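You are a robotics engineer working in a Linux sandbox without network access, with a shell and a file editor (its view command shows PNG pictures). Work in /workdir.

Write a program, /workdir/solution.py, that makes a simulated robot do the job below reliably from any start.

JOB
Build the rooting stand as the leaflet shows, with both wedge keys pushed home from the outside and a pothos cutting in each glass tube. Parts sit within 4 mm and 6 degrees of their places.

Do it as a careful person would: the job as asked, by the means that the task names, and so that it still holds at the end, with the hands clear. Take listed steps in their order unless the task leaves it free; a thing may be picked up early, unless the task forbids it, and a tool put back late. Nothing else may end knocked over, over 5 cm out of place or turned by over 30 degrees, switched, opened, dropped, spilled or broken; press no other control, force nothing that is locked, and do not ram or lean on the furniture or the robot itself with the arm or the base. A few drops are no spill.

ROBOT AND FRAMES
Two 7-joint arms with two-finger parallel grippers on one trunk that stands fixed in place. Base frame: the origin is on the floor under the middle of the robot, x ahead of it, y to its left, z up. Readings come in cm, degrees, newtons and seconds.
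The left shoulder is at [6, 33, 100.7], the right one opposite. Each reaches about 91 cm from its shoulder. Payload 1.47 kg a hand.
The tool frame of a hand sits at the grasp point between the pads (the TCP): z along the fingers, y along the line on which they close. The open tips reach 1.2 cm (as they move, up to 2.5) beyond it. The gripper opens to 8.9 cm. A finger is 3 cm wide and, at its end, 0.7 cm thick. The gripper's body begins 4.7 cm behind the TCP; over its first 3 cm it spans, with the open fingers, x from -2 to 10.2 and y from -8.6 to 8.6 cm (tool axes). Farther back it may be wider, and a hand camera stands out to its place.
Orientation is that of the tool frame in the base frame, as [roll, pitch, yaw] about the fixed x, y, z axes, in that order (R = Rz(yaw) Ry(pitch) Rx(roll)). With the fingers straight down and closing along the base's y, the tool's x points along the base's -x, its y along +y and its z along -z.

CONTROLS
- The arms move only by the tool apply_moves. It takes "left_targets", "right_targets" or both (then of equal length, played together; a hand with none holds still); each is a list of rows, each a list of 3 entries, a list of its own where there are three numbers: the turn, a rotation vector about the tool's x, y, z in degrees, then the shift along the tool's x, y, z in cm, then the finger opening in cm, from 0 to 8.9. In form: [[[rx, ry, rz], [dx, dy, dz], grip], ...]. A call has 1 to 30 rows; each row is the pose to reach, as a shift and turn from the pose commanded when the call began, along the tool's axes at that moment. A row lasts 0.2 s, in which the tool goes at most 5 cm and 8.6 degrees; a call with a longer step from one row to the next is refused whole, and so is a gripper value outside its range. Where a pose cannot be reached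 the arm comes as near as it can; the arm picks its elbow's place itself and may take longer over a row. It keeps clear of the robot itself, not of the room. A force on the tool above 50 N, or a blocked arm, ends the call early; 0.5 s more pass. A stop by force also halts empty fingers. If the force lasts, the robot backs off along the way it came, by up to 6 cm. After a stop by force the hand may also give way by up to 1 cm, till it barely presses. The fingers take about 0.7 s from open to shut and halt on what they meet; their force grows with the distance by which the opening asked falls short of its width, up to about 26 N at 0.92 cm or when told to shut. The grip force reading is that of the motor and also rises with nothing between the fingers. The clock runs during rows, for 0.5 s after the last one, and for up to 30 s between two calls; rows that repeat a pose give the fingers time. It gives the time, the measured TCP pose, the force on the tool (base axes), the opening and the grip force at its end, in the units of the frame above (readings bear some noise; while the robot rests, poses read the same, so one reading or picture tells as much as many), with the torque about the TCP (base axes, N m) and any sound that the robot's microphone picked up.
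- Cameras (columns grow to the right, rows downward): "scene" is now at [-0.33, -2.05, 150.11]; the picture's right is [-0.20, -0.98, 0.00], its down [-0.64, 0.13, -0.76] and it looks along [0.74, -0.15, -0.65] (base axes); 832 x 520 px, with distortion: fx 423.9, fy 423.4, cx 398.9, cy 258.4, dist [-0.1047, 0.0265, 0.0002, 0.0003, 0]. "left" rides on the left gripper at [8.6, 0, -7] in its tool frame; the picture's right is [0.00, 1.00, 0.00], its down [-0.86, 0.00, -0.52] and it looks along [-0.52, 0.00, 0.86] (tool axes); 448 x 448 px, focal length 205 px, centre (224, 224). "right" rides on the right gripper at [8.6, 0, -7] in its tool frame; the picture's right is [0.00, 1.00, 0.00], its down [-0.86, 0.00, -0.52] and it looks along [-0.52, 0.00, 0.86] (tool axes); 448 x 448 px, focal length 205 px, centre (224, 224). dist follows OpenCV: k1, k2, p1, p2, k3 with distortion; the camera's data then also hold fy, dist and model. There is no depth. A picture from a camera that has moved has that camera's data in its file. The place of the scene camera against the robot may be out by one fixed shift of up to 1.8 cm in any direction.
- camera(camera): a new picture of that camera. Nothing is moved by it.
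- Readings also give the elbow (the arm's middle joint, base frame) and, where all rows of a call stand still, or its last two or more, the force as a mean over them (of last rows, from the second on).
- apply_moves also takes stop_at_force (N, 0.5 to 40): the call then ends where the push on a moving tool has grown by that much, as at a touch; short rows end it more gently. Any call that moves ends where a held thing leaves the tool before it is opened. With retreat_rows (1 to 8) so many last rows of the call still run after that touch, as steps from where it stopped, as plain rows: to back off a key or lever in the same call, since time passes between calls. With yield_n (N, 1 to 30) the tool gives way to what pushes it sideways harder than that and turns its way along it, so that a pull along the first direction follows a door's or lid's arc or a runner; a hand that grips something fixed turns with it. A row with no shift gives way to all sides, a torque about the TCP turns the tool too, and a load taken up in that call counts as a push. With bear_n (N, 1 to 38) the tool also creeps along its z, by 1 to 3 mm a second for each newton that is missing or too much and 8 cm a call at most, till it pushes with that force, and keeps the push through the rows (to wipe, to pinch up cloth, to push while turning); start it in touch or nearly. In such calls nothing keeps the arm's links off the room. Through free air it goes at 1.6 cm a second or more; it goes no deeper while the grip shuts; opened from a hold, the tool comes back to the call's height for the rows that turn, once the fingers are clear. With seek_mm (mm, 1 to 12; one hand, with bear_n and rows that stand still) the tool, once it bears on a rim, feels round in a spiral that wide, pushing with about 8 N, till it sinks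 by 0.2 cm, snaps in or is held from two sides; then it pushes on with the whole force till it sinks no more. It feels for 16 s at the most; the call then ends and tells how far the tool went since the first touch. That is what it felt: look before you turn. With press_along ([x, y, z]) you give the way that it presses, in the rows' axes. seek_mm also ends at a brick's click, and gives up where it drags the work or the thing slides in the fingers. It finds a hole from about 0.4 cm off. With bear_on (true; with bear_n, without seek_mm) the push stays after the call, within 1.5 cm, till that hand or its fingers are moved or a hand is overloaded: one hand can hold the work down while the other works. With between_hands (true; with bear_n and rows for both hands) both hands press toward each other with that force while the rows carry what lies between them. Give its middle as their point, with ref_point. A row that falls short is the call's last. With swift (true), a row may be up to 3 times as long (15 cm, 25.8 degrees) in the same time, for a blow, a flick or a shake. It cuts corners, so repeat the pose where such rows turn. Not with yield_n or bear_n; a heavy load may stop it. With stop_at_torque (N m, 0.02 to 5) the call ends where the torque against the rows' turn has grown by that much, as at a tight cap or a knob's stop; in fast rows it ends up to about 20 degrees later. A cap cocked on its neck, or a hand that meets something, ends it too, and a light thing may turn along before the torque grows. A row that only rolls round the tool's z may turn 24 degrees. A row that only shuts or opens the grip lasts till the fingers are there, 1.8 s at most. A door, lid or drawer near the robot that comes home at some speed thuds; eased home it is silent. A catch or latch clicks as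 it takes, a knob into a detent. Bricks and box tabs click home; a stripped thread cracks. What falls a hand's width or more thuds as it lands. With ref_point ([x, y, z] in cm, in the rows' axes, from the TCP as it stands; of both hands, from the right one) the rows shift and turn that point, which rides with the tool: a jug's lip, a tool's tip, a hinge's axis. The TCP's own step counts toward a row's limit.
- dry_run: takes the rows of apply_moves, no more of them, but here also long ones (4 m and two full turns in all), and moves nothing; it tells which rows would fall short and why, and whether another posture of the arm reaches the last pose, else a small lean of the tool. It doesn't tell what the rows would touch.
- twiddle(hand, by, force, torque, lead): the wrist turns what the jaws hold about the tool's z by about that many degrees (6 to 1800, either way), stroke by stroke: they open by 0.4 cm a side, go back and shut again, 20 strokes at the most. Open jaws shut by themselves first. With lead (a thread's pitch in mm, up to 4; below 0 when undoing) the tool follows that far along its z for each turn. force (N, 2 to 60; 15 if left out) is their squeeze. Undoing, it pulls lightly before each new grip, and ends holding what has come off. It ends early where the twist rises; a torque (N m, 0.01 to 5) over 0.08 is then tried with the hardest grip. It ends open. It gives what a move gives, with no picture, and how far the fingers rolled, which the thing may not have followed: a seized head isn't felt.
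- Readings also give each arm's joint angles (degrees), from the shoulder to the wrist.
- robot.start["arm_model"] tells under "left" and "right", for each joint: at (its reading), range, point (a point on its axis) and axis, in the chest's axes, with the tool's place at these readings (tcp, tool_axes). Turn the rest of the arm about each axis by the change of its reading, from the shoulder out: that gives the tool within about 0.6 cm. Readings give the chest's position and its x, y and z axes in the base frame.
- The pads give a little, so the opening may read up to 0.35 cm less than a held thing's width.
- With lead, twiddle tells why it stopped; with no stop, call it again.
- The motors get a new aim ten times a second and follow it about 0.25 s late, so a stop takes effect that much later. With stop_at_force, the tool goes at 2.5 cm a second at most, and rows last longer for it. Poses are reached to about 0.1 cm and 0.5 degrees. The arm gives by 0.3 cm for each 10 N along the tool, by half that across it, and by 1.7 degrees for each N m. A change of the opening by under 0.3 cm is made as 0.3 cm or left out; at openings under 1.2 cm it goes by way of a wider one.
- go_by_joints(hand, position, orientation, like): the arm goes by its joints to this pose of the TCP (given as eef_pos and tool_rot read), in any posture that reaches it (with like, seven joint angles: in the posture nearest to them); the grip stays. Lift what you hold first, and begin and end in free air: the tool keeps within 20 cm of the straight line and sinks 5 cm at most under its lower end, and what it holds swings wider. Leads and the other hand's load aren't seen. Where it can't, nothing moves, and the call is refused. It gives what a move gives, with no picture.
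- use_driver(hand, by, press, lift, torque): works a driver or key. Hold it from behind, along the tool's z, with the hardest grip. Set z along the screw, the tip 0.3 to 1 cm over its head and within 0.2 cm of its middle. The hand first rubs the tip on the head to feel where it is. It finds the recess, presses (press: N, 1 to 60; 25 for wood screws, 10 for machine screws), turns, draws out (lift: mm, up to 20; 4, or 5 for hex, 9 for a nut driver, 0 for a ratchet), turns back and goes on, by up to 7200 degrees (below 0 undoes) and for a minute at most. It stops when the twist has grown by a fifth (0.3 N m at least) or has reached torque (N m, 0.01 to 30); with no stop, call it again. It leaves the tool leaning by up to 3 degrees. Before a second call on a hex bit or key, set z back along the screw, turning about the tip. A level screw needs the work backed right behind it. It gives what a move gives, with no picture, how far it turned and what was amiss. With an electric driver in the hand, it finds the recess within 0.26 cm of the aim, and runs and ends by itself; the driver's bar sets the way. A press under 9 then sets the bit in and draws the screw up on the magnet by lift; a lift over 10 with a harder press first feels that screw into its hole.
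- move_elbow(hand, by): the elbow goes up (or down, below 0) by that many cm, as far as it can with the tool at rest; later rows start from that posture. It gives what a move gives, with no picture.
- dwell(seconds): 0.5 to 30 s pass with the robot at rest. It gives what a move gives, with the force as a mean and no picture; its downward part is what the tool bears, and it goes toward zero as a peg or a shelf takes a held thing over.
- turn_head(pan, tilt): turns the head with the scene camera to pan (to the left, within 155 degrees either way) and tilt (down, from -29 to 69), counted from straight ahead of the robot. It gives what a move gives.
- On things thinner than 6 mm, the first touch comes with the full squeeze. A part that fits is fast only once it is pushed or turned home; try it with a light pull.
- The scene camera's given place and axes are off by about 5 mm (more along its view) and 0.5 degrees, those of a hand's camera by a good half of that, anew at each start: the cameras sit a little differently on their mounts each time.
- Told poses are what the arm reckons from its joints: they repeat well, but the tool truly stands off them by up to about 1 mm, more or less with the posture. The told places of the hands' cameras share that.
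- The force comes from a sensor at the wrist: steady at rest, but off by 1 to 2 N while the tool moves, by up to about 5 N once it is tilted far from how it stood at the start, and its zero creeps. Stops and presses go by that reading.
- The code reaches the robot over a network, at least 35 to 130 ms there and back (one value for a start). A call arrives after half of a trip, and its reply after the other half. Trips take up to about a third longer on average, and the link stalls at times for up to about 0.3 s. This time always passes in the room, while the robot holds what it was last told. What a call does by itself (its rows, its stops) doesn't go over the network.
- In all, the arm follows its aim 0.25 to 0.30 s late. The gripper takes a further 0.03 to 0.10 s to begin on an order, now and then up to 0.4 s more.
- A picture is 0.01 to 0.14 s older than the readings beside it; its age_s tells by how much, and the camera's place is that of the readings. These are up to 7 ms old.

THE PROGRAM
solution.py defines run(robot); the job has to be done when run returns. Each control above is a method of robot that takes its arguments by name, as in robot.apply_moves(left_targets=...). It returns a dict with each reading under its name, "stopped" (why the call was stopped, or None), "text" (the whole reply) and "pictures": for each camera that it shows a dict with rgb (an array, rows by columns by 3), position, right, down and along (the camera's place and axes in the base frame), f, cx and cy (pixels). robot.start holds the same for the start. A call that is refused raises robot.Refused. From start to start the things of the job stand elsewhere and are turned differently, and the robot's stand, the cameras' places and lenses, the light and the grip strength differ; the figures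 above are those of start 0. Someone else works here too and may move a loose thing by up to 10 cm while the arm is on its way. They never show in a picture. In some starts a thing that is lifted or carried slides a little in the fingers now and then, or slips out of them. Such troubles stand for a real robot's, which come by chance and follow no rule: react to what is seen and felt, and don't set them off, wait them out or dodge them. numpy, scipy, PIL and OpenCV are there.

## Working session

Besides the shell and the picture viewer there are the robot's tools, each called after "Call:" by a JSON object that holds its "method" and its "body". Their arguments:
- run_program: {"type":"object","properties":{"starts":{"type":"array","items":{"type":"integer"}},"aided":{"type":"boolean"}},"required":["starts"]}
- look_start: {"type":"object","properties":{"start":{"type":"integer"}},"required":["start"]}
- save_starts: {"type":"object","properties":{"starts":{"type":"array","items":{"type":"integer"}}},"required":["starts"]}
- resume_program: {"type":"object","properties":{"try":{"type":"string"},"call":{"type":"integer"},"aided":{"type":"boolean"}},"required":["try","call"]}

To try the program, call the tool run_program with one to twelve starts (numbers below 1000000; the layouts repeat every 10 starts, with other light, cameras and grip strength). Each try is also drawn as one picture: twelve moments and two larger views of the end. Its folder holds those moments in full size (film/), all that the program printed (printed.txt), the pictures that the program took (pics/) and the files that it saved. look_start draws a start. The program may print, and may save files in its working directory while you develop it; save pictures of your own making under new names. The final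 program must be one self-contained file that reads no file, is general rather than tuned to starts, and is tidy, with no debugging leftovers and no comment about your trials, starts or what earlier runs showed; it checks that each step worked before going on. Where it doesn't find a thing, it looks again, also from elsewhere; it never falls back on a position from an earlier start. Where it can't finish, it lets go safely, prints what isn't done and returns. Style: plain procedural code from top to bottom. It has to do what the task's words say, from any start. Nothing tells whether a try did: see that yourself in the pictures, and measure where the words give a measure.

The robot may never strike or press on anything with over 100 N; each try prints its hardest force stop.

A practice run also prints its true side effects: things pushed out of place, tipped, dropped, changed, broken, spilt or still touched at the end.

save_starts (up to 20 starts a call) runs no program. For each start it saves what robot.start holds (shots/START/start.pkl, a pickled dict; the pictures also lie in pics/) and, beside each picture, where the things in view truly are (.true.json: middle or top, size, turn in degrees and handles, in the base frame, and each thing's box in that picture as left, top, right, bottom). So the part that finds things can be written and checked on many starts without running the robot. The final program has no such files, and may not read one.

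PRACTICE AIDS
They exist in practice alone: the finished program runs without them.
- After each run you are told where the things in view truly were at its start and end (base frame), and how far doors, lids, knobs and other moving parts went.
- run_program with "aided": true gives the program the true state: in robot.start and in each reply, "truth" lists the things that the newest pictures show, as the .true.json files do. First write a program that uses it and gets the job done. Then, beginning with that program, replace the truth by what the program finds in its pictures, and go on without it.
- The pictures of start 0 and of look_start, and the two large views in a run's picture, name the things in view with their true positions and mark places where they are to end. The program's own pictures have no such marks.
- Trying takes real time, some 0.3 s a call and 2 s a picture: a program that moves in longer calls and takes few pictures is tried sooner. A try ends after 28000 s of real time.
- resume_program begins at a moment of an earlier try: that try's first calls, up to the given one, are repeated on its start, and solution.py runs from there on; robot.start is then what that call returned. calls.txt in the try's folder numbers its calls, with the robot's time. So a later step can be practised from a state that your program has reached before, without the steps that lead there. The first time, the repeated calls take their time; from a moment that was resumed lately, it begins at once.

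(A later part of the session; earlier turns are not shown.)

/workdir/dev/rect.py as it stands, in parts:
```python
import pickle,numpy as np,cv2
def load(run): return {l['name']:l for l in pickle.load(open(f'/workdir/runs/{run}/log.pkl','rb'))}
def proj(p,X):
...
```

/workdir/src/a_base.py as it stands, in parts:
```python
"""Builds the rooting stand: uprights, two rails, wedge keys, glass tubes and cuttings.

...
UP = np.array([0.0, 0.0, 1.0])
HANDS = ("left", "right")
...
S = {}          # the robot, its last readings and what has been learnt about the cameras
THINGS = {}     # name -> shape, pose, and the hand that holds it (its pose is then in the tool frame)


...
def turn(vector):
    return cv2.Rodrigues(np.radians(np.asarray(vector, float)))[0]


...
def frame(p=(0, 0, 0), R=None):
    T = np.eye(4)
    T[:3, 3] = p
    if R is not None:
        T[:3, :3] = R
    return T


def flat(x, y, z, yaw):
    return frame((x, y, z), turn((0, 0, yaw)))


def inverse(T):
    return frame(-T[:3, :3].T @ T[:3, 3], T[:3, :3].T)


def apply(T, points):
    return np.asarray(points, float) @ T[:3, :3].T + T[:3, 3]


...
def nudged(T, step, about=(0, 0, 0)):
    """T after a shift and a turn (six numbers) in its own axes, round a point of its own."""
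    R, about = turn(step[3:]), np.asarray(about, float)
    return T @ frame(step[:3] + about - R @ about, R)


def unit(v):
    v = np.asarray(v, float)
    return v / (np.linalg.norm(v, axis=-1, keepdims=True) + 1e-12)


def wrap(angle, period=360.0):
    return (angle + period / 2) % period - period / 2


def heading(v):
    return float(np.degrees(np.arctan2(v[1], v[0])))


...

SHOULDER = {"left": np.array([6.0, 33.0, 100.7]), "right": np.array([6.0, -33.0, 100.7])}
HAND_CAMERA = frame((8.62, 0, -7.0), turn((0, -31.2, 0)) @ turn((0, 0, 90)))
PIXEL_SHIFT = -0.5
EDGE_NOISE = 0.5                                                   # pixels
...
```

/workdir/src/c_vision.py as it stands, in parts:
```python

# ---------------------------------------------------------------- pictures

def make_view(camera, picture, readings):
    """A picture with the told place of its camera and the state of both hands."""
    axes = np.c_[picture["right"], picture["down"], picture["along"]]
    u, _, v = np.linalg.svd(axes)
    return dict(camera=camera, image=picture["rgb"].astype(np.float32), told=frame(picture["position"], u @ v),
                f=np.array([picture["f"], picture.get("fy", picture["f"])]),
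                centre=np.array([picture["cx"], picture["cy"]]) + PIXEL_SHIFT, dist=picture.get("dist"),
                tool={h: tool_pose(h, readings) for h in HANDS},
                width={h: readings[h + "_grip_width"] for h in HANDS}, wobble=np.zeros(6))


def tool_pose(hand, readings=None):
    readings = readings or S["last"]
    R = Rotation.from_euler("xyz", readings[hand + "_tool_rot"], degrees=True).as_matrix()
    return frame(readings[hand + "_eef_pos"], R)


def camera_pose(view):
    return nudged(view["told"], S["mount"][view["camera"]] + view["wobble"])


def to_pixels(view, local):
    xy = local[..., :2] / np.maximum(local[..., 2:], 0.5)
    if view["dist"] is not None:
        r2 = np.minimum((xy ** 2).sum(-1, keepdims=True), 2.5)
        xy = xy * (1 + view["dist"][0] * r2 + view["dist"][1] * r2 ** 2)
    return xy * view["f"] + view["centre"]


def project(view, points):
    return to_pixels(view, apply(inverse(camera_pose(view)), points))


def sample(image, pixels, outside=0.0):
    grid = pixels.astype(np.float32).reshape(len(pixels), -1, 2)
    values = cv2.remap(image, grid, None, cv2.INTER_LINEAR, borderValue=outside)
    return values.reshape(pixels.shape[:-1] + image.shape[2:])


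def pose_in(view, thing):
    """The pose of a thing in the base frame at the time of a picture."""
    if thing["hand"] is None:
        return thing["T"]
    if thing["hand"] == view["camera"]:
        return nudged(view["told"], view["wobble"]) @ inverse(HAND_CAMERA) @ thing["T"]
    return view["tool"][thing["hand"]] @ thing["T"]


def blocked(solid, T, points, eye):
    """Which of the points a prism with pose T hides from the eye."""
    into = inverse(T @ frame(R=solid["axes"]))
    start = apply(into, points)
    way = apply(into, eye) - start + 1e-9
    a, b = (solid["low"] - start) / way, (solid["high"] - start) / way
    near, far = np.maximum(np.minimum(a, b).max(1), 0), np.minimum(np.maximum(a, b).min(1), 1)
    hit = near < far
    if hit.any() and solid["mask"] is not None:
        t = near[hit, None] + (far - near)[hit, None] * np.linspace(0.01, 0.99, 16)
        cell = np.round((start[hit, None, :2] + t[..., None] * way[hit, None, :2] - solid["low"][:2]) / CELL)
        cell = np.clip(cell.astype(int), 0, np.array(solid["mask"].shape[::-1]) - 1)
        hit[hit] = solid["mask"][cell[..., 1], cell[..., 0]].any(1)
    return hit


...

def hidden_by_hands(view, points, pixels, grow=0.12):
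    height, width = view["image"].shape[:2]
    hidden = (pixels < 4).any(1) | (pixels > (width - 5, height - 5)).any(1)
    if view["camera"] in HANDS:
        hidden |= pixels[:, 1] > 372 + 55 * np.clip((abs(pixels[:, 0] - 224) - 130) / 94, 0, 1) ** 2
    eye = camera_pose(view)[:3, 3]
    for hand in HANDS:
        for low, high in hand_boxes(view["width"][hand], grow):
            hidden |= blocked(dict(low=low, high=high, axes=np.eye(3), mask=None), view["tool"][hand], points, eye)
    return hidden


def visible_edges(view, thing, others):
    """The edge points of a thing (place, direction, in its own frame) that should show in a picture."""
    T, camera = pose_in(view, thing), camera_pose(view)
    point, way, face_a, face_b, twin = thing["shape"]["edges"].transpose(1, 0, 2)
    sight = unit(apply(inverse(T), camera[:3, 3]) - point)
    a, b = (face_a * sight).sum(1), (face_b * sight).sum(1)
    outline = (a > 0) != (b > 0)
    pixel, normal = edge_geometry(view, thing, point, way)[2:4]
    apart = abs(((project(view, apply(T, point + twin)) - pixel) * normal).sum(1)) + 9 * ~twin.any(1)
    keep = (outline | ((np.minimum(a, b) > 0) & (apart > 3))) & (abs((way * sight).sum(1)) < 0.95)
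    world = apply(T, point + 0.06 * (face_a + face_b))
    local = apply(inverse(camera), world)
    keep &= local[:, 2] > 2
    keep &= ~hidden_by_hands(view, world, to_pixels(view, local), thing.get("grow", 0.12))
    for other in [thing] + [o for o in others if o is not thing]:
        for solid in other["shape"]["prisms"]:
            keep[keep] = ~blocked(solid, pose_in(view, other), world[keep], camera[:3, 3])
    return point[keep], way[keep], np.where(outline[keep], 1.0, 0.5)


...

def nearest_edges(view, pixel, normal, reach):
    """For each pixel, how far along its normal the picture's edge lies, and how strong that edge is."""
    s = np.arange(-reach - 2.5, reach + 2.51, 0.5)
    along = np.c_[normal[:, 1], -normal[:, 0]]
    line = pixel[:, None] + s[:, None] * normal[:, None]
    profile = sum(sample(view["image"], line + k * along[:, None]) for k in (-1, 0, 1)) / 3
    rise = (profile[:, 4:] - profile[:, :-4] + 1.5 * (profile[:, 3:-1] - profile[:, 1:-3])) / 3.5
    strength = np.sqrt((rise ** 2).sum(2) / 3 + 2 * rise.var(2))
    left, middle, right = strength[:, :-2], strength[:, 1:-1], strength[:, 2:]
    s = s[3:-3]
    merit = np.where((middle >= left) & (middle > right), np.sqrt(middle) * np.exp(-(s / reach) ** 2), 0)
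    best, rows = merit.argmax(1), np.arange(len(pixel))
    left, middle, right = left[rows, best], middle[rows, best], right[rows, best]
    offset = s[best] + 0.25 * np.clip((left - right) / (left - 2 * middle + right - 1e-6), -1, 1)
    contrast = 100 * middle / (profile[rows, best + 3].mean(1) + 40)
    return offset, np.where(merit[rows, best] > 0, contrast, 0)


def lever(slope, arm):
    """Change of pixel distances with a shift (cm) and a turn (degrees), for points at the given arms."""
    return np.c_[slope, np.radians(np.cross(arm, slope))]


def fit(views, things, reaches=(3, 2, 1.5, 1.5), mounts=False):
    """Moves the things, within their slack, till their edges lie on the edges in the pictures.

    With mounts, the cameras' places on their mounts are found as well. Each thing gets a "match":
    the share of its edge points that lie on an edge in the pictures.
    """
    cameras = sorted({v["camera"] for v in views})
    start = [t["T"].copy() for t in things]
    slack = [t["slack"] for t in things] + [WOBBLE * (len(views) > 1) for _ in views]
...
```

View /workdir/view/m.png

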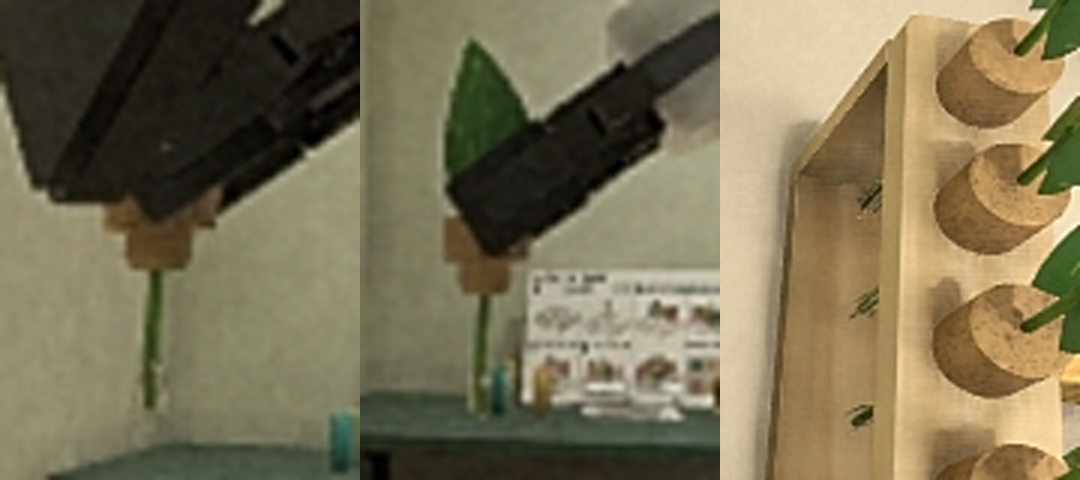

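```bash
cd /workdir && python3 - <<'E'
import re
s=open('src/a_base.py').read()
s=s[:s.index('\n\nSHOULDER')]+'\n'
s=s.replace('''THINGS = {}     # name -> shape, pose, and the hand that holds it (its pose is then in the tool frame)
''','''THINGS = {}     # name -> shape, pose, what it sits on, and the hand that holds it (its pose is then in the tool frame)
''')
open('src/a_base.py','w').write(s)
E
cat > src/b_shapes.py <<'E'

# ---------------------------------------------------------------- shapes
# Every shape is a set of prisms. Points along their edges are what is matched to the pictures.

CELL = 0.04


def rectangle(half_x, half_y, x=0.0, y=0.0):
    return np.array([(-half_x, -half_y), (half_x, -half_y), (half_x, half_y), (-half_x, half_y)]) + (x, y)


def circle(radius, x=0.0):
    a = np.linspace(0, 2 * np.pi, 24, endpoint=False)
    return radius * np.c_[np.cos(a), np.sin(a)] + (x, 0)


def ring_samples(ring, spacing, corner):
    """Points on a closed line with its direction there; lines of many corners are circles."""
    after, before = np.roll(ring, -1, 0), np.roll(ring, 1, 0)
    if len(ring) >= 24:
        return ring, unit(after - before)
    points, ways = [], []
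    for a, b in zip(ring, after):
        length = np.linalg.norm(b - a)
        margin = min(corner, 0.35 * length) / length
        count = max(2, round(length / spacing))
        points += [a + (b - a) * t for t in np.linspace(margin, 1 - margin, count)]
        ways += [unit(b - a)] * count
    return np.array(points), np.array(ways)


def prism(outline, holes, z0, z1, axes=np.eye(3), spacing=0.6, corner=0.6, ribs=False, blind=False):
    """An outline (anticlockwise) with holes, drawn out from z0 to z1 along the last of the axes.

    An edge point holds its place, its direction, the normals of its two faces and the way to its twin
    on the other side of the prism.
    """
    rows = []
    for ring, inner in [(outline, False)] + [(h[::-1], True) for h in holes]:
        points, ways = ring_samples(ring, spacing * (0.7 if inner else 1), 0.22 if inner else corner)
        for z, face in ((z1, UP), (z0, -UP))[:1 if inner and blind else 2]:
            twin = face * (z0 - z1) * (not (inner and blind))
            rows += [np.r_[p, z, w, 0, face, w[1], -w[0], 0, twin] for p, w in zip(points, ways)]
        for a, b, c in zip(np.roll(ring, 1, 0), ring, np.roll(ring, -1, 0)):
            u, v = unit(b - a), unit(c - b)
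            if ribs and u[0] * v[1] - u[1] * v[0] > 0.5:
                rows += [np.r_[b, z, UP, u[1], -u[0], 0, v[1], -v[0], 0, 0, 0, 0] for z in np.linspace(z0, z1, 7)[1:-1]]
    low, high = np.min(outline, 0), np.max(outline, 0)
    mask = np.zeros(np.ceil((high - low) / CELL).astype(int)[::-1] + 1, np.uint8)
    for ring, value in [(outline, 1)] + [(h, 0) for h in holes]:
        cv2.fillPoly(mask, [np.round((ring - low) / CELL).astype(np.int32)], value)
    return dict(edges=np.array(rows).reshape(-1, 5, 3) @ axes.T, axes=axes, mask=mask,
                low=np.r_[low, z0], high=np.r_[high, z1])


def shape(*prisms, barrel=None, clear=False, level=None):
    """A barrel (radius, z0, z1) is a round side, whose outline depends on the eye; clear things hide nothing."""
    corners = np.vstack([np.array([p["low"], p["high"]]) @ p["axes"].T for p in prisms])
    low, high = corners.min(0), corners.max(0)
    return dict(prisms=() if clear else prisms, edges=np.vstack([p["edges"] for p in prisms]), low=low, high=high,
                barrel=barrel, level=level or high[2])


def board(length, width, thickness, slot, blind=False):
    holes = [circle(1.42, x) for x in HOLES] + [rectangle(0.65, slot / 2, x) for x in (-SLOT, SLOT)]
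    return shape(prism(rectangle(length / 2, width / 2), holes, 0, thickness, blind=blind))


HOLES = np.array([-7.2, -2.4, 2.4, 7.2])        # along the base and the rails
SLOT = 11.2
RACK_HOLES = np.array([-8.1, -2.7, 2.7, 8.1])   # along the two holders
BASE_TOP, RAIL = 2.4, 1.27
TENON, WIDE_STEP, LONG_STEP, UPRIGHT_TOP = 1.5, 5.0, 10.6, 14.87
KEY_HEAD, KEY_TOP = 0.45, 2.4                   # where the head begins along the key, and its height
TUBE_TOP, CORK = 13.5, 1.7

STEPS = [(1.28, 0), (1.28, TENON), (2.6, TENON), (2.6, WIDE_STEP), (1.79, WIDE_STEP), (1.79, LONG_STEP),
         (1.29, LONG_STEP), (1.29, UPRIGHT_TOP - 0.35), (0.99, UPRIGHT_TOP)]
SHAPES = {
    "base": board(28.0, 9.2, BASE_TOP, 2.7, blind=True),
    "wide rail": board(27.0, 5.6, RAIL, 3.7),
    "long rail": board(31.2, 4.6, RAIL, 2.7),
    "upright": shape(prism(np.array(STEPS + [(-y, z) for y, z in STEPS[::-1]]), [rectangle(0.66, 0.55, 0, 12.4)],
                           -0.575, 0.575, np.array([[0, 0, 1.0], [1, 0, 0], [0, 1, 0]]), 0.45, 0.25, ribs=True)),
    "key": shape(prism(np.array([(-2, 0), (2, 0), (2, KEY_TOP), (KEY_HEAD, KEY_TOP), (KEY_HEAD, 0.78), (-2, 0.54)]), [],
                       -0.58, 0.58, np.array([[1.0, 0, 0], [0, 0, -1], [0, 1, 0]]), 0.25, 0.2, ribs=True), level=0.5),
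    "block": shape(prism(rectangle(5.5, 4.0), [], 0, 1.8)),
    "tube holder": shape(prism(rectangle(11.0, 2.6), [circle(1.42, x) for x in RACK_HOLES], 0, 3.0, blind=True)),
    "cutting holder": shape(prism(rectangle(11.6, 2.6), [], 6.6, 7.4), prism(rectangle(11.6, 2.6), [], 0, 0.6)),
    "tube": shape(prism(circle(1.33), [], TUBE_TOP - 0.1, TUBE_TOP), barrel=(1.3, 2.0, TUBE_TOP - 0.5), clear=True),
    "cutting": shape(prism(circle(1.6), [], 0, CORK), barrel=(1.6, 0.3, CORK - 0.3)),
}


def add(name, T, on=None):
    """Enters a thing; its name is that of its shape, with a number behind it where there are several."""
    THINGS[name] = dict(name=name, shape=SHAPES[name.rstrip(" 1234")], T=T, on=on, hand=None, match=0.0, count=0)
    return THINGS[name]


def family(name):
    """A thing and all that sits on it."""
    return [THINGS[name]] + [t for child in THINGS.values() if child["on"] == name for t in family(child["name"])]


def put(name, T):
    """Gives a thing a new pose and carries along what sits on it."""
    change = T @ inverse(THINGS[name]["T"])
    for thing in family(name):
        thing["T"] = change @ thing["T"]


def pose(name):
    """The present pose of a thing in the base frame."""
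    thing = THINGS[name]
    return tool_pose(thing["hand"]) @ thing["T"] if thing["hand"] else thing["T"]

E
python3 - <<'E'
s=open('/workdir/src/c_vision.py').read()
a=s.index('def to_pixels'); b=s.index('def pose_in')
keep1=s[a:b]
a=s.index('def blocked'); b=s.index('def visible_edges')
keep2=s[a:b]
a=s.index('def nearest_edges'); b=s.index('def fit(')
keep3=s[a:b]
new='''
# ---------------------------------------------------------------- pictures

EDGE_NOISE = 0.5                                            # pixels
WOBBLE = np.array([0.03, 0.03, 0.03, 0.06, 0.06, 0.06])     # of a reading of the tool's pose
MOUNT_SLACK = np.array([0.25, 0.25, 0.25, 0.3, 0.3, 0.3])   # of a camera on its hand


def tool_pose(hand):
    R = Rotation.from_euler("xyz", S["last"][hand + "_tool_rot"], degrees=True).as_matrix()
    return frame(S["last"][hand + "_eef_pos"], R)


def opening(hand):
    return S["last"][hand + "_grip_width"]


def picture(hand):
    """A picture from a hand's camera, with the state of both hands and of what they hold."""
    shot = S["robot"].camera(camera=hand)["pictures"][hand]
    return dict(hand=hand, image=shot["rgb"].astype(np.float32), f=shot["f"], wobble=np.zeros(6),
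                centre=np.array([shot["cx"], shot["cy"]]) - 0.5,
                tool={h: tool_pose(h) for h in HANDS}, width={h: opening(h) for h in HANDS})


def camera_pose(view):
    return nudged(view["tool"][view["hand"]] @ S["camera"][view["hand"]], S["mount"][view["hand"]] + view["wobble"])


def to_pixels(view, local):
    return local[..., :2] / np.maximum(local[..., 2:], 0.5) * view["f"] + view["centre"]


'''+keep1[keep1.index('def project'):]+'''def pose_in(view, thing):
    """The pose of a thing in the base frame at the time of a picture."""
    if thing["hand"] is None:
        return thing["T"]
    tool, camera = view["tool"][thing["hand"]], S["camera"][thing["hand"]]
    if thing["hand"] == view["hand"]:
        tool = nudged(tool @ camera, view["wobble"]) @ inverse(camera)
    return tool @ thing["T"]


'''+keep2.replace('''    if view["camera"] in HANDS:
        hidden |= pixels''','''    hidden |= pixels''').replace('grow=0.12','grow=0.15')+'''def visible_edges(view, thing):
    """The edge points of a thing that should show in a picture: place and direction in its own frame, and weight."""
    T, camera = pose_in(view, thing), camera_pose(view)
    eye, edges = apply(inverse(T), camera[:3, 3]), thing["shape"]["edges"]
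    if thing["shape"]["barrel"]:
        radius, z0, z1 = thing["shape"]["barrel"]
        spread = np.degrees(np.arccos(min(1, radius / np.hypot(eye[0], eye[1]))))
        for side in (-1, 1):
            R = turn((0, 0, heading(eye) + side * spread))
            edges = np.vstack([edges] + [[[R @ (radius, 0, z), UP, R @ (1, 0.1, 0), R @ (1, -0.1, 0), 0 * UP]]
                                         for z in np.arange(z0, z1, 0.3)])
    point, way, face_a, face_b, twin = edges.transpose(1, 0, 2)
    sight = unit(eye - point)
    a, b = (face_a * sight).sum(1), (face_b * sight).sum(1)
    outline = (a > 0) != (b > 0)
    pixel, normal = edge_geometry(view, thing, point, way)[1:3]
    apart = abs(((project(view, apply(T, point + twin)) - pixel) * normal).sum(1)) + 9 * ~twin.any(1)
    keep = (outline | ((np.minimum(a, b) > 0) & (apart > 3))) & (abs((way * sight).sum(1)) < 0.95)
    world = apply(T, point + 0.06 * (face_a + face_b))
    local = apply(inverse(camera), world)
    keep &= local[:, 2] > 2
    keep[keep] = ~hidden_by_hands(view, world[keep], to_pixels(view, local[keep]))
    for other in THINGS.values():
        for solid in other["shape"]["prisms"] * bool(keep.any()):
            keep[keep] = ~blocked(solid, pose_in(view, other), world[keep], camera[:3, 3])
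    return point[keep], way[keep], np.where(outline[keep], 1.0, 0.5)


def edge_geometry(view, thing, point, way):
    """Edge points in the camera's frame, their pixels, the edges' normals there, and pixels along these per cm."""
    M = inverse(camera_pose(view)) @ pose_in(view, thing)
    local = apply(M, point)
    pixel = to_pixels(view, local)
    along = unit(to_pixels(view, apply(M, point + 0.01 * way)) - pixel)
    normal = np.c_[-along[:, 1], along[:, 0]]
    slope = np.stack([((to_pixels(view, local + 0.01 * e) - pixel) * normal).sum(1) * 100 for e in np.eye(3)], 1)
    return local, pixel, normal, slope


'''+keep3+'''def fit(views, slacks, reaches=(3, 2, 1.5, 1.5), mounts=False):
    """Moves the named things, each within its slack, till their edges lie on the edges in the pictures.

    What sits on a thing moves with it. With mounts, the cameras' places on the hands are found as well.
    Each thing gets a "match": the share of its edge points that lie on an edge in the pictures.
    """
    names = list(slacks)
    members = [(i, t) for i, name in enumerate(names) for t in family(name)]
    start = [THINGS[name]["T"].copy() for name in names]
    slack = np.concatenate(list(slacks.values()) + [WOBBLE * (len(views) > 1)] * len(views) + [MOUNT_SLACK * mounts] * 2)
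    slack += 1e-5
    x = np.concatenate([np.zeros(6 * (len(names) + len(views)))] + [S["mount"][h] * mounts for h in HANDS])
    for view in views:
        view["wobble"] = np.zeros(6)
    for round_, reach in enumerate(reaches):
        if round_ in (0, 2):
            seen = [(j, i, k, *visible_edges(view, t)) for j, view in enumerate(views) for k, (i, t) in enumerate(members)]
        rows = [np.zeros((0, len(x) + 3))]
        for j, i, k, point, way, trust in (entry for entry in seen if len(entry[3]) > 2):
            view, thing = views[j], members[k][1]
            local, pixel, normal, slope = edge_geometry(view, thing, point, way)
            offset, contrast = nearest_edges(view, pixel, normal, reach)
            into = inverse(pose_in(view, THINGS[names[i]])) @ camera_pose(view)
            J = np.zeros((len(point), len(x) // 6, 6))
            J[:, i] = lever(slope @ into[:3, :3].T, apply(into, local) - THINGS[names[i]].get("pivot", 0))
            J[:, len(names) + j] = -lever(slope, local) * (thing["hand"] != view["hand"])
            J[:, HANDS.index(view["hand"]) - 2] = -lever(slope, local)
            weight = trust * np.clip((contrast - 1.5) / 4, 0, 1)
            rows.append(np.c_[J.reshape(len(point), -1), offset, weight, np.full(len(point), k)])
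        rows = np.vstack(rows)
        J, (offset, weight, owner) = rows[:, :-3], rows[:, -3:].T
        step = np.zeros(len(x))
        for scale in reach * np.array([0.8, 0.5, 0.3, 0.25]):
            w = weight / (1 + ((offset - J @ step) / scale) ** 2) ** 2 / EDGE_NOISE ** 2
            step = np.linalg.solve(J.T @ (J * w[:, None]) + np.diag(slack ** -2.0), J.T @ (w * offset) - x / slack ** 2)
        x += step
        blocks = x.reshape(-1, 6).copy()
        for i, name in enumerate(names):
            put(name, nudged(start[i], blocks[i], THINGS[name].get("pivot", (0, 0, 0))))
        for j, view in enumerate(views):
            view["wobble"] = blocks[len(names) + j]
        if mounts:
            S["mount"] = dict(zip(HANDS, blocks[-2:]))
    good = (abs(offset - J @ step) < 0.7) & (weight > 0.1)
    for k, (_, thing) in enumerate(members):
        thing["count"] = int((owner == k).sum())
        thing["match"] = float(good[owner == k].sum() / max(thing["count"], 1))


def match(name):
    """How well a thing, with all that sits on it, lay on the edges in the last fit."""
    things = family(name)
    return sum(t["match"] * t["count"] for t in things) / (sum(t["count"] for t in things) + 5)


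# ---------------------------------------------------------------- searching the table

GRID = np.stack(np.meshgrid(np.arange(44, 90, 0.25), np.arange(-46, 48, 0.25), indexing="ij"), -1)
LYING = np.array([1.0, 1.0, 0.03, 0.05, 0.05, 6.0])     # the slack of a thing that rests on the table


def on_plane(view, image, z):
    """A picture as it falls on a level plane over the table, and where the plane shows in it."""
    points = np.c_[GRID.reshape(-1, 2), np.full(GRID.size // 2, z)]
    pixels = project(view, points)
    few = np.s_[::4, ::4]
    shown = ~hidden_by_hands(view, points.reshape(*GRID.shape[:2], 3)[few].reshape(-1, 3),
                             pixels.reshape(GRID.shape)[few].reshape(-1, 2), 0.4)
    shown = shown.reshape(GRID[few].shape[:2]).repeat(4, 0).repeat(4, 1)
    return sample(image, pixels.reshape(GRID.shape)), shown


def tint(view):
    """For each pixel, from 0 to 1, how surely its colour is not the table's."""
    if "tint" not in view:
        light = np.log(cv2.GaussianBlur(view["image"], (0, 0), 0.8) + 6)
        table, shown = on_plane(view, light, S["table"])
        table = table[shown & (table[..., 2] > np.median(table[shown][:, 2]))]
        hue = np.diff(light - np.median(table - table[:, :1], 0), axis=2)
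        view["tint"] = np.clip((np.linalg.norm(hue, axis=2) - 0.035) / 0.05, 0, 1).astype(np.float32)
    return view["tint"]


def cover(views, height):
    """A map of where something is at a height over the table."""
    maps = [on_plane(view, tint(view), S["table"] + height) for view in views]
    return ((sum(m * shown for m, shown in maps) + 0.02) / (sum(shown for _, shown in maps) + 0.04)).astype(np.float32)


def footprint(name, points, margin):
    """Which points of the table a thing stands over, with a margin."""
    local, form = apply(inverse(pose(name)), np.dstack([points, 0 * points[..., 0] + S["table"]])), THINGS[name]["shape"]
    return ((local > form["low"] - margin) & (local < form["high"] + margin))[..., :2].all(-1)


def candidates(views, form, taken, count):
    """The poses on the table at which a patch of the shape's size stands out best."""
    covered = cover(views, form["level"])
    size = int(np.hypot(*form["high"][:2]) * 4) + 7
    offsets = np.stack(np.meshgrid(*[np.arange(-size, size + 1) / 4] * 2, indexing="ij"), -1)
    yaws = np.arange(0, 180, 180 / min(90, round(form["high"][0] * 8)))
    scores = []
    for yaw in yaws:
        beyond = (abs(offsets @ turn((0, 0, yaw))[:2, :2]) - form["high"][:2]).max(-1)
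        inside, band = (beyond < 0) & (beyond > -0.9), (beyond > 0.3) & (beyond < 1.3)
        scores.append(cv2.filter2D(covered, -1, (inside / inside.sum() - band / band.sum()).astype(np.float32)))
    best, yaw = np.max(scores, 0), yaws[np.argmax(scores, 0)]
    for name in taken:
        best[footprint(name, GRID, 0.3)] = -1
    poses = []
    for _ in range(count):
        cell = np.unravel_index(best.argmax(), best.shape)
        if best[cell] > 0.25:
            poses.append(flat(*GRID[cell], S["table"], yaw[cell]))
        best[np.linalg.norm(GRID - GRID[cell], axis=-1) < 2.0] = -1
    return poses


def search(views, name, taken):
    """Looks for a thing all over the table, away from the things that are taken. Tells whether it was found."""
    thing, trials = THINGS[name], []
    before = thing["T"]
    for T in candidates(views, thing["shape"], taken, 4):
        for half_turn in (0, 180)[:1 + name.startswith("key")]:
            put(name, T @ flat(0, 0, 0, half_turn))
            fit(views, {name: LYING}, (5, 3, 2, 1.5))
            trials.append((match(name), thing["T"]))
    score, T = max(trials, key=lambda trial: trial[0], default=(0, before))
    put(name, T if score > FOUND else before)
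    S['trials'] = sorted([round(t[0], 2) for t in trials])[::-1]  # DEBUG
    return score > FOUND


FOUND = 0.3

'''
open('/workdir/src/c_vision.py','w').write(new)
E
cat > dev/dev0.py <<'E'
import pickle, sys, time
for f in ('a_base','b_shapes','c_vision'):
    exec(open(f'/workdir/src/{f}.py').read())
HAND_CAMERA = frame((8.65, 0, -7.0), turn((0, -31.1, 0)) @ turn((0, 0, 90)))
def reset():
    THINGS.clear(); S.update(mount={c:np.zeros(6) for c in HANDS},camera={c:HAND_CAMERA for c in HANDS},table=74.0)
reset()
np.set_printoptions(suppress=True,linewidth=170,precision=2)
def load(run): return pickle.load(open(f'/workdir/runs/{run}/log.pkl','rb'))
def view_of(l):
    S['last']=l['read']; shot=l['pic']
    return dict(hand=l['cam'], image=shot["rgb"].astype(np.float32), f=shot["f"], wobble=np.zeros(6), centre=np.array([shot["cx"], shot["cy"]]) - 0.5,
                tool={h: tool_pose(h) for h in HANDS}, width={h: opening(h) for h in HANDS}, name=l['name'], truth=l.get('truth'))
def views_of(run,names=None,cam=None):
    return [view_of(l) for l in load(run) if l['cam']!='scene' and (names is None or l['name'] in names) and (cam is None or l['cam']==cam)]
def restore(l):
    """State as it was when picture l was taken."""
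    THINGS.clear()
    for n,t in l['things'].items(): add(n,t['T']).update({k:x for k,x in t.items() if k!='shape'})
    S['mount']={c:m.copy() for c,m in l['mount'].items()}; S['camera']=l.get('camera',S['camera']); S['table']=l.get('table',74.)
    return view_of(l)
def draw(view,names=None,scale=2):
    im=cv2.resize(view['image'].astype(np.uint8)[:,:,::-1],None,fx=scale,fy=scale,interpolation=cv2.INTER_CUBIC)
    for n in names or THINGS:
        t=THINGS[n]; p,w,tr=visible_edges(view,t)
        if len(p)==0: continue
        l,px,nn,sl=edge_geometry(view,t,p,w)
        o,c=nearest_edges(view,px,nn,1.5)
        for q,oo,cc in zip(px,o,c):
            cv2.circle(im,tuple(np.round(((q+.5)*scale-.5)*16).astype(int)),12,(0,255,0) if abs(oo)<.7 and cc>2 else (0,0,255),-1,cv2.LINE_AA,4)
    cv2.putText(im,view.get('name',''),(4,16),0,.5,(0,255,255),1)
    return im
def tile(ims,cols,out='/workdir/view/m.png'):
    ims=list(ims)
    while len(ims)%cols: ims.append(ims[0]*0)
    cv2.imwrite(out,np.vstack([np.hstack(ims[k:k+cols]) for k in range(0,len(ims),cols)]))
def show(n):
    t=THINGS[n]; T=t['T']; return '%s p %s yaw %.2f lean %s match %.2f n %d'%(n,T[:3,3].round(2),heading(T[:3,0]),np.degrees(T[:2,2]).round(2),t['match'],t['count'])
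def truth_of(run):
    out={}
    for l in load(run):
        for t in l['truth'] or []: out[(t['name'],tuple(t['centre']))]=t
    return list(out.values())
TRUE={'base':'stand base','wide rail':'wide rail','long rail':'long rail','block':'slotted block','tube holder':'tube holder','cutting holder':'cutting holder','key':'wedge key','upright':'stepped upright','tube':'glass tube','cutting':'pothos cutting'}
def error(n,truth):
    T=THINGS[n]['T']; kind=n.rstrip(' 1234')
    c=[t for t in truth if t['name']==TRUE[kind]]
    t=min(c,key=lambda t:np.linalg.norm(np.array(t['centre'][:2])-T[:2,3]))
    yaw=t['yaw']+(90 if 'holder' in n else 0)
    return np.r_[T[:2,3]-t['centre'][:2],T[2,3]-t['foot_top_z'][0],wrap(heading(T[:3,0])-yaw,360 if kind=='key' else 180)]
E
cat > /tmp/w.py <<'E'
exec(open('/workdir/dev/dev0.py').read())
def make(name):
    far=flat(0,0,-100,0); add(name,far)
    if name=='block':
        for k in (1,2): add(f'upright {k}',far@flat((k-1.5)*5.6,0,.3,0),name)
    if name=='tube holder':
        for k,x in enumerate(RACK_HOLES): add(f'tube {k+1}',far@flat(x,0,.6,0),name)
    if name=='cutting holder':
        for k,x in enumerate(RACK_HOLES): add(f'cutting {k+1}',far@flat(x,0,7.4,0),name)
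for s in (21,22,23,24,25,26,28,29):
    reset(); run=f'006_start{s}'; truth=truth_of(run); V=views_of(run)
    L=[v for v in V if v['name'] in('000','001','004')]; R=[v for v in V if v['name'] in('005','006','009')]
    taken=[];t0=time.time();out=[]
    for n,vv in (('base',L),('wide rail',L),('long rail',L),('block',L),('key 1',L),('key 2',L),('tube holder',R),('cutting holder',R)):
        make(n); ok=search(vv,n,taken); taken.append(n); out.append((n,S['trials']))
    t1=time.time()
    sl=LYING.copy(); sl[2]=.1
    fit(V,{n:sl for n in taken},mounts=True)
    print(s,'%.1f %.1f'%(t1-t0,time.time()-t1),S['mount'])
    for n,tr in out: print('   ',n,tr[:3],'%.2f'%match(n),error(n,truth))
    if s==21: tile([draw(v,scale=1.6)[:560] for v in V if v['name'] in ('000','004','005','006')],2)
E
python3 /tmp/w.py
```

```text
21 3.4 0.9 {'left': array([-0.05,  0.04,  0.32, -0.05, -0.06,  0.02]), 'right': array([-0.14, -0.03, -0.02, -0.28, -0.35, -0.14])}
    base [0.96, 0.35, 0.3] 0.97 [ 0.01 -0.04  0.08  0.56]
    wide rail [0.94, 0.65, 0.5] 0.96 [0.05 0.03 0.1  0.16]
    long rail [0.97, 0.63, 0.57] 0.99 [0.02 0.01 0.11 0.53]
    block [0.79, 0.34, 0.22] 0.87 [0.03 0.02 0.06 0.48]
    key 1 [0.88, 0.87, 0.57] 0.92 [-0.03 -0.05  0.15 -2.35]
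    key 2 [0.87, 0.57, 0.38] 0.85 [ 0.02  0.09  0.08 -1.73]
    tube holder [0.71, 0.42, 0.39] 0.76 [ 0.03  0.02  0.13 -0.2 ]
    cutting holder [0.82, 0.63, 0.59] 0.74 [ 0.04 -0.01 -0.02  0.27]
22 3.4 0.8 {'left': array([ 0.06,  0.08,  0.01,  0.06, -0.12, -0.08]), 'right': array([-0.04, -0.22,  0.32,  0.2 , -0.13, -0.05])}
    base [0.99, 0.35, 0.35] 0.96 [-0.01  0.08  0.01  0.42]
    wide rail [0.95, 0.5, 0.47] 0.95 [-0.07  0.01  0.05  0.06]
    long rail [0.98, 0.57, 0.57] 0.99 [0.02 0.06 0.03 0.08]
    block [0.84, 0.34, 0.34] 0.86 [-0.04  0.03  0.03  0.6 ]
    key 1 [0.92, 0.87, 0.68] 0.51 [-0.05 -0.06  0.01  3.56]
    key 2 [0.87, 0.59, 0.57] 0.71 [-0.12 -0.03  0.02 -2.44]
    tube holder [0.63, 0.31, 0.3] 0.70 [-0.01 -0.02  0.04  0.55]
    cutting holder [0.75, 0.46, 0.45] 0.75 [-0.03 -0.05  0.03 -0.46]
23 3.4 0.8 {'left': array([-0.02, -0.18, -0.28, -0.11, -0.21,  0.21]), 'right': array([0.09, 0.04, 0.42, 0.15, 0.18, 0.01])}
    base [0.96, 0.53, 0.52] 0.90 [ 0.14 -0.02 -0.01 -0.38]
    wide rail [0.94, 0.51, 0.35] 0.78 [ 0.12 -0.08 -0.01 -0.08]
    long rail [0.98, 0.73, 0.6] 0.90 [ 0.11 -0.04  0.01 -0.41]
    block [0.78, 0.39, 0.37] 0.83 [ 0.11 -0.05 -0.04 -0.32]
    key 1 [0.79, 0.76, 0.58] 0.60 [ 0.17 -0.14 -0.08  0.15]
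    key 2 [0.76, 0.58, 0.48] 0.63 [ 0.13  0.07 -0.16 -0.18]
    tube holder [0.77, 0.48, 0.37] 0.75 [ 0.1  -0.08  0.03  0.1 ]
    cutting holder [0.85, 0.55, 0.5] 0.86 [ 0.06 -0.1   0.02  0.13]
24 3.3 0.9 {'left': array([ 0.09, -0.06,  0.62,  0.27,  0.1 , -0.02]), 'right': array([-0.11,  0.15,  0.01, -0.25,  0.08,  0.14])}
    base [0.78, 0.44, 0.23] 0.97 [0.03 0.   0.08 0.03]
    wide rail [0.79, 0.46, 0.38] 0.94 [ 0.06 -0.01  0.1   0.31]
    long rail [0.94, 0.7, 0.56] 0.97 [ 0.01 -0.    0.1  -0.14]
    block [0.68, 0.27, 0.27] 0.85 [ 0.02  0.01  0.08 -0.37]
    key 1 [0.81, 0.8, 0.55] 0.82 [ 0.02 -0.13  0.02 -2.6 ]
    key 2 [0.8, 0.64, 0.53] 0.81 [ 0.05  0.04  0.07 -1.68]
    tube holder [0.72, 0.34, 0.27] 0.74 [ 0.    0.    0.05 -0.02]
    cutting holder [0.84, 0.52, 0.49] 0.81 [-0.02 -0.07  0.09 -0.29]
25 3.4 0.8 {'left': array([-0.21,  0.02,  0.31,  0.07,  0.04, -0.11]), 'right': array([-0.04,  0.18, -0.61,  0.37,  0.21, -0.07])}
    base [0.98, 0.55, 0.4] 0.97 [-0.01  0.03  0.07 -0.38]
    wide rail [0.97, 0.6, 0.46] 0.95 [-0.02  0.02  0.1   0.21]
    long rail [0.98, 0.7, 0.61] 0.99 [-0.01  0.04  0.09 -0.39]
    block [0.86, 0.42, 0.4] 0.89 [-0.03  0.11  0.05 -0.1 ]
    key 1 [0.94, 0.88, 0.66] 0.69 [-0.05  0.15  0.06 -2.46]
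    key 2 [0.88, 0.62, 0.47] 0.71 [-0.08  0.04 -0.04 -0.94]
    tube holder [0.67, 0.33, 0.3] 0.74 [ 0.07 -0.02  0.05 -0.34]
    cutting holder [0.64, 0.42, 0.4] 0.74 [ 0.06 -0.03 -0.23  0.17]
26 3.5 0.9 {'left': array([ 0.1 ,  0.24,  0.01,  0.08, -0.08,  0.12]), 'right': array([ 0.02,  0.2 , -0.35, -0.58, -0.07, -0.06])}
    base [0.97, 0.53, 0.52] 0.96 [ 0.05  0.04 -0.04 -0.23]
    wide rail [0.97, 0.48, 0.38] 0.95 [-0.02 -0.   -0.01  0.  ]
    long rail [0.99, 0.6, 0.59] 0.99 [ 0.03  0.02 -0.01  0.3 ]
    block [0.84, 0.39, 0.35] 0.86 [ 0.04  0.11 -0.05 -0.33]
    key 1 [0.94, 0.86, 0.6] 0.66 [-0.11  0.03 -0.    0.94]
    key 2 [0.86, 0.59, 0.57] 0.87 [-0.05 -0.01 -0.03  0.19]
    tube holder [0.72, 0.31, 0.28] 0.74 [ 0.08 -0.03 -0.05  0.09]
    cutting holder [0.75, 0.49, 0.45] 0.82 [ 0.04 -0.1  -0.05  0.1 ]
28 3.4 0.9 {'left': array([-0.  ,  0.02, -0.18,  0.02, -0.07,  0.16]), 'right': array([ 0.1 , -0.14,  0.55,  0.01, -0.14,  0.01])}
    base [0.93, 0.51, 0.36] 0.96 [-0.01 -0.01 -0.03  0.36]
    wide rail [0.94, 0.43, 0.35] 0.92 [ 0.05  0.07 -0.    0.26]
    long rail [0.99, 0.65, 0.58] 0.99 [ 0.02  0.06 -0.   -0.37]
    block [0.84, 0.38, 0.29] 0.86 [ 0.02  0.07 -0.03 -0.08]
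    key 1 [0.9, 0.85, 0.57] 0.74 [ 0.01  0.07 -0.    7.73]
    key 2 [0.85, 0.57, 0.39] 0.69 [ 0.01 -0.09 -0.05 -0.78]
    tube holder [0.54, 0.32, 0.26] 0.63 [ 0.05 -0.03 -0.03  0.44]Traceback (most recent call last):
  File "/tmp/w.py", line 20, in <module>
    for n,tr in out: print('   ',n,tr[:3],'%.2f'%match(n),error(n,truth))
                                                          ~~~~~^^^^^^^^^
  File "<string>", line 48, in error
ValueError: min() iterable argument is empty
```

View /workdir/view/m.png

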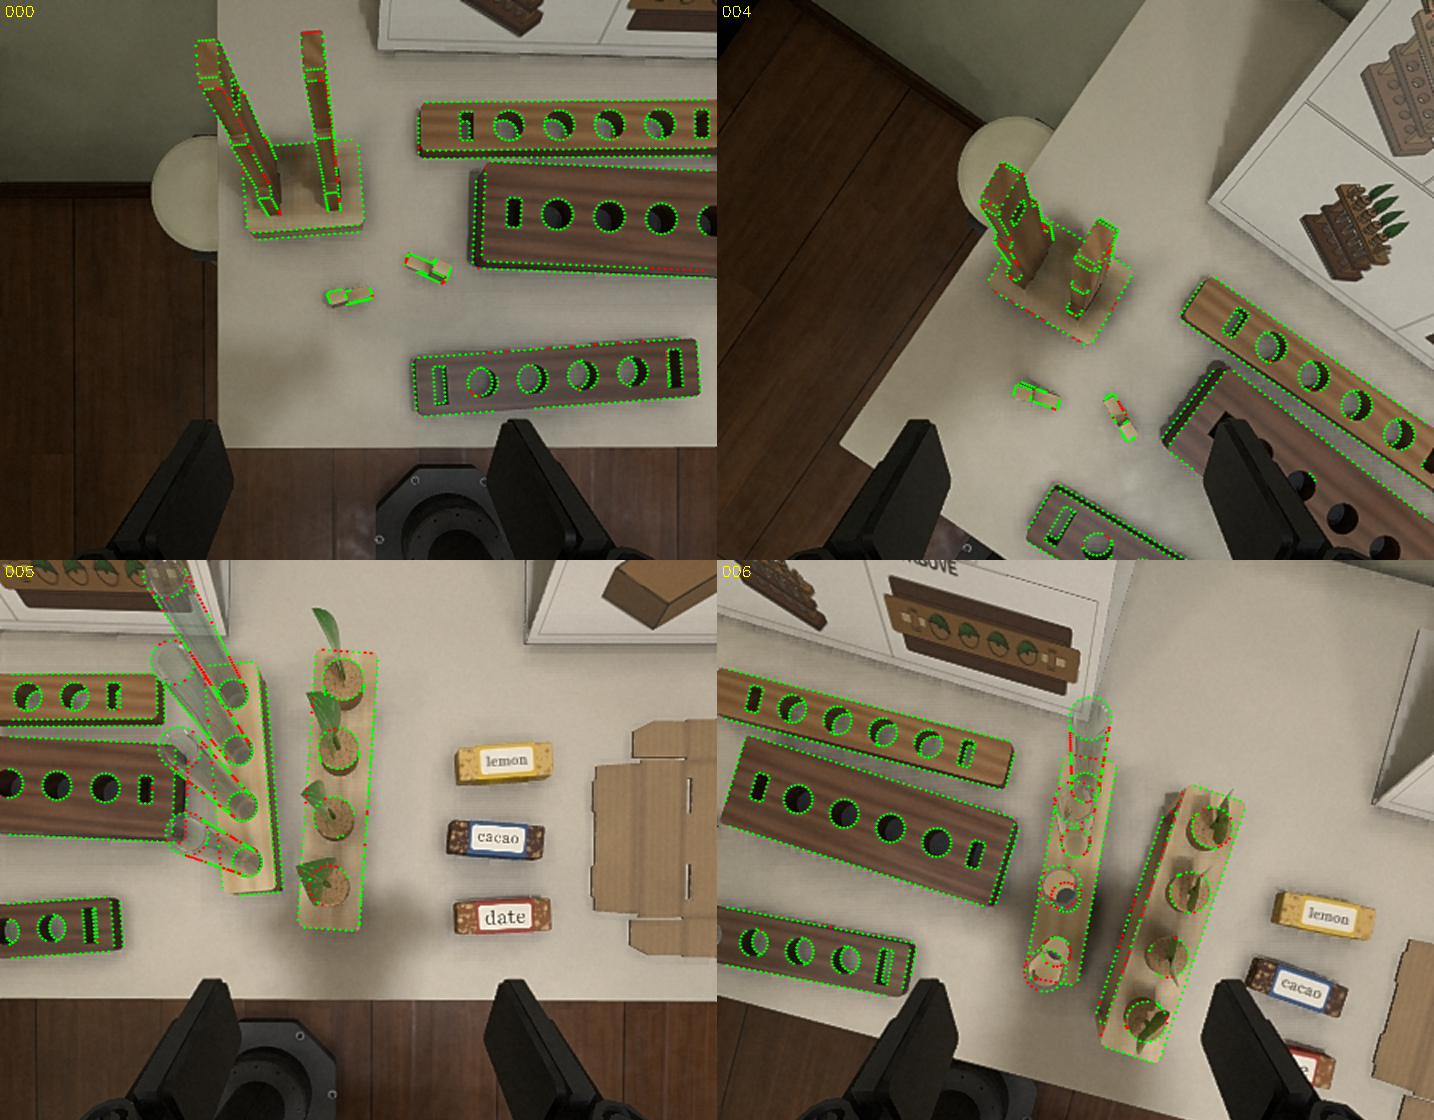

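```bash
cd /workdir && sed -i 's/MOUNT_SLACK = np.array(\[0.25, 0.25, 0.25, 0.3, 0.3, 0.3\])/MOUNT_SLACK = np.array([0.2, 0.2, 0.4, 0.3, 0.3, 0.3])/' src/c_vision.py && cat >> dev/dev0.py <<'E'
def make(name):
    far=flat(0,0,-100,0); add(name,far)
    if name=='block':
        for k in (1,2): add(f'upright {k}',far@flat((k-1.5)*5.6,0,.3,0),name)
    if name=='tube holder':
        for k,x in enumerate(RACK_HOLES): add(f'tube {k+1}',far@flat(x,0,.6,0),name)
    if name=='cutting holder':
        for k,x in enumerate(RACK_HOLES): add(f'cutting {k+1}',far@flat(x,0,7.4,0),name)
def goodness(V,names):
    s=n=0
    for v in V:
        for nm in names:
            t=THINGS[nm]; p,w,tr=visible_edges(v,t)
            if len(p)<3: continue
            l,px,nn,sl=edge_geometry(v,t,p,w); o,c=nearest_edges(v,px,nn,1.5)
            s+=(np.exp(-(o/.6)**2)*np.clip((c-1.5)/4,0,1)).sum(); n+=len(p)
    return s/n
E
cat > /tmp/w.py <<'E'
exec(open('/workdir/dev/dev0.py').read())
run='004_start10'; V=views_of(run,['tubes_top','cut_top','tube_pre','tube_held','cut_pre'])
taken=[]
for n in ('base','wide rail','long rail','tube holder','cutting holder'):
    make(n); print(search(V[:3],n,taken),S['trials']); taken.append(n)
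fit(V,{n:LYING for n in taken},mounts=True); fit(V,{n:LYING for n in taken},mounts=True); print(S['mount'])
def scan(kind,build,base,vals):
    names=[n for n in THINGS if n.rstrip(' 1234')==kind]; base=list(base)
    for k,vs in vals.items():
        r=[]
        for x in vs:
            b=list(base); b[k]=x; sh=build(*b)
            for n in names: THINGS[n]['shape']=sh
            r.append(goodness(V,names))
        base[k]=vs[int(np.argmax(r))]; print(kind,k,dict(zip(np.round(vs,2).tolist(),np.round(r,2).tolist())))
    for n in names: THINGS[n]['shape']=build(*base)
A=np.arange
scan('cutting',lambda r,h:shape(prism(circle(r),[],0,h),barrel=(r,.3,h-.3)),(1.6,1.7),{1:A(1.2,2.2,.1),0:A(1.5,1.75,.05)})
scan('tube',lambda r,r2,h:shape(prism(circle(r),[],h-.1,h),barrel=(r2,2,h-.5),clear=True),(1.33,1.3,13.5),{0:A(1.1,1.5,.05),1:A(1.15,1.45,.05),2:A(13.2,13.8,.1)})
scan('cutting holder',lambda a,b:shape(prism(rectangle(11.6, 2.6), [], a, 7.4), prism(rectangle(11.6, 2.6), [], 0, b)),(6.6,.6),{0:A(6,7.2,.1),1:A(.3,1.3,.1)})
scan('tube holder',lambda r,w:shape(prism(rectangle(11.0, w), [circle(r, x) for x in RACK_HOLES], 0, 3.0, blind=True)),(1.42,2.6),{0:A(1.3,1.6,.05),1:A(2.4,2.8,.05)})
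E
python3 /tmp/w.py
```

```text
True [0.89, 0.52, 0.36, 0.3]
True [0.96, 0.53, 0.52, 0.47]
True [0.99, 0.6, 0.6, 0.6]
True [0.78, 0.46, 0.42, 0.38]
True [0.74, 0.52, 0.5, 0.23]
{'left': array([0., 0., 0., 0., 0., 0.]), 'right': array([-0.16, -0.19, -0.09, -0.05,  0.11, -0.14])}
cutting 1 {1.2: 0.35, 1.3: 0.37, 1.4: 0.36, 1.5: 0.43, 1.6: 0.68, 1.7: 0.6, 1.8: 0.47, 1.9: 0.43, 2.0: 0.41, 2.1: 0.42, 2.2: 0.4}
cutting 0 {1.5: 0.24, 1.55: 0.48, 1.6: 0.68, 1.65: 0.44, 1.7: 0.19}
tube 0 {1.1: 0.42, 1.15: 0.46, 1.2: 0.41, 1.25: 0.4, 1.3: 0.46, 1.35: 0.49, 1.4: 0.42, 1.45: 0.4}
tube 1 {1.15: 0.37, 1.2: 0.36, 1.25: 0.45, 1.3: 0.49, 1.35: 0.39, 1.4: 0.39, 1.45: 0.33}
tube 2 {13.2: 0.43, 13.3: 0.43, 13.4: 0.46, 13.5: 0.49, 13.6: 0.46, 13.7: 0.43, 13.8: 0.42}
cutting holder 0 {6.0: 0.46, 6.1: 0.47, 6.2: 0.47, 6.3: 0.47, 6.4: 0.46, 6.5: 0.52, 6.6: 0.51, 6.7: 0.45, 6.8: 0.44, 6.9: 0.43, 7.0: 0.44, 7.1: 0.45, 7.2: 0.46}
cutting holder 1 {0.3: 0.53, 0.4: 0.53, 0.5: 0.52, 0.6: 0.52, 0.7: 0.53, 0.8: 0.55, 0.9: 0.51, 1.0: 0.49, 1.1: 0.48, 1.2: 0.47}
tube holder 0 {1.3: 0.48, 1.35: 0.46, 1.4: 0.52, 1.45: 0.64, 1.5: 0.66, 1.55: 0.55, 1.6: 0.43}
tube holder 1 {2.4: 0.4, 2.45: 0.39, 2.5: 0.47, 2.55: 0.62, 2.6: 0.66, 2.65: 0.53, 2.7: 0.41, 2.75: 0.38}
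```

```bash
cd /workdir && python3 - <<'E'
s=open('src/b_shapes.py').read()
s=s.replace('TUBE_TOP, CORK = 13.5, 1.7','TUBE_TOP, CORK = 13.5, 1.62').replace('[circle(1.42, x) for x in RACK_HOLES]','[circle(1.48, x) for x in RACK_HOLES]').replace('[], 0, 0.6))','[], 0, 0.8))').replace('circle(1.33)','circle(1.35)')
open('src/b_shapes.py','w').write(s)
E
cat > /tmp/w.py <<'E'
exec(open('/workdir/dev/dev0.py').read())
import glob,json
ims=[]
for k in range(10):
    tr={}
    for f in glob.glob(f'shots/{k}/pics/*.true.json')+glob.glob(f'shots/{k+10}/pics/*.true.json')+glob.glob(f'shots/{k}/*.true.json')+glob.glob(f'shots/{k+10}/*.true.json'):
        d=json.load(open(f)); d=d if isinstance(d,list) else d.get('things',d)
        for t in d: tr[(t['name'],round(t['centre'][0]),round(t['centre'][1]))]=t
    for r in glob.glob(f'runs/00[56]_start2{k}'):
        try:
            for t in truth_of(r[5:]): tr[(t['name'],round(t['centre'][0]),round(t['centre'][1]))]=t
        except Exception as e: pass
    im=np.full((200,360,3),255,np.uint8); P=lambda p:np.round(np.c_[(44-p[:,1])*4,(94-p[:,0])*4]).astype(np.int32)
    cv2.polylines(im,[P(np.array([[94,41.7],[48.4,41.7],[48.4,-60]]))],False,(0,0,0))
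    for t in tr.values():
        c=rectangle(t['size'][0]/2,t['size'][1]/2)@turn((0,0,t['yaw']))[:2,:2].T+t['centre'][:2]
        cv2.polylines(im,[P(c)],True,(0,0,200) if 'key' in t['name'] else (120,60,0),1,cv2.LINE_AA)
        if 'key' in t['name']: cv2.circle(im,tuple(P((c[1:2]+c[2:3])/2)[0]),2,(0,0,200),-1)
    cv2.putText(im,str(k),(340,195),0,.6,(0,0,0)); ims.append(im)
tile(ims,4)
E
python3 /tmp/w.py
```

```text
Traceback (most recent call last):
  File "/tmp/w.py", line 16, in <module>
    c=rectangle(t['size'][0]/2,t['size'][1]/2)@turn((0,0,t['yaw']))[:2,:2].T+t['centre'][:2]
                ~^^^^^^^^
KeyError: 'size'
```

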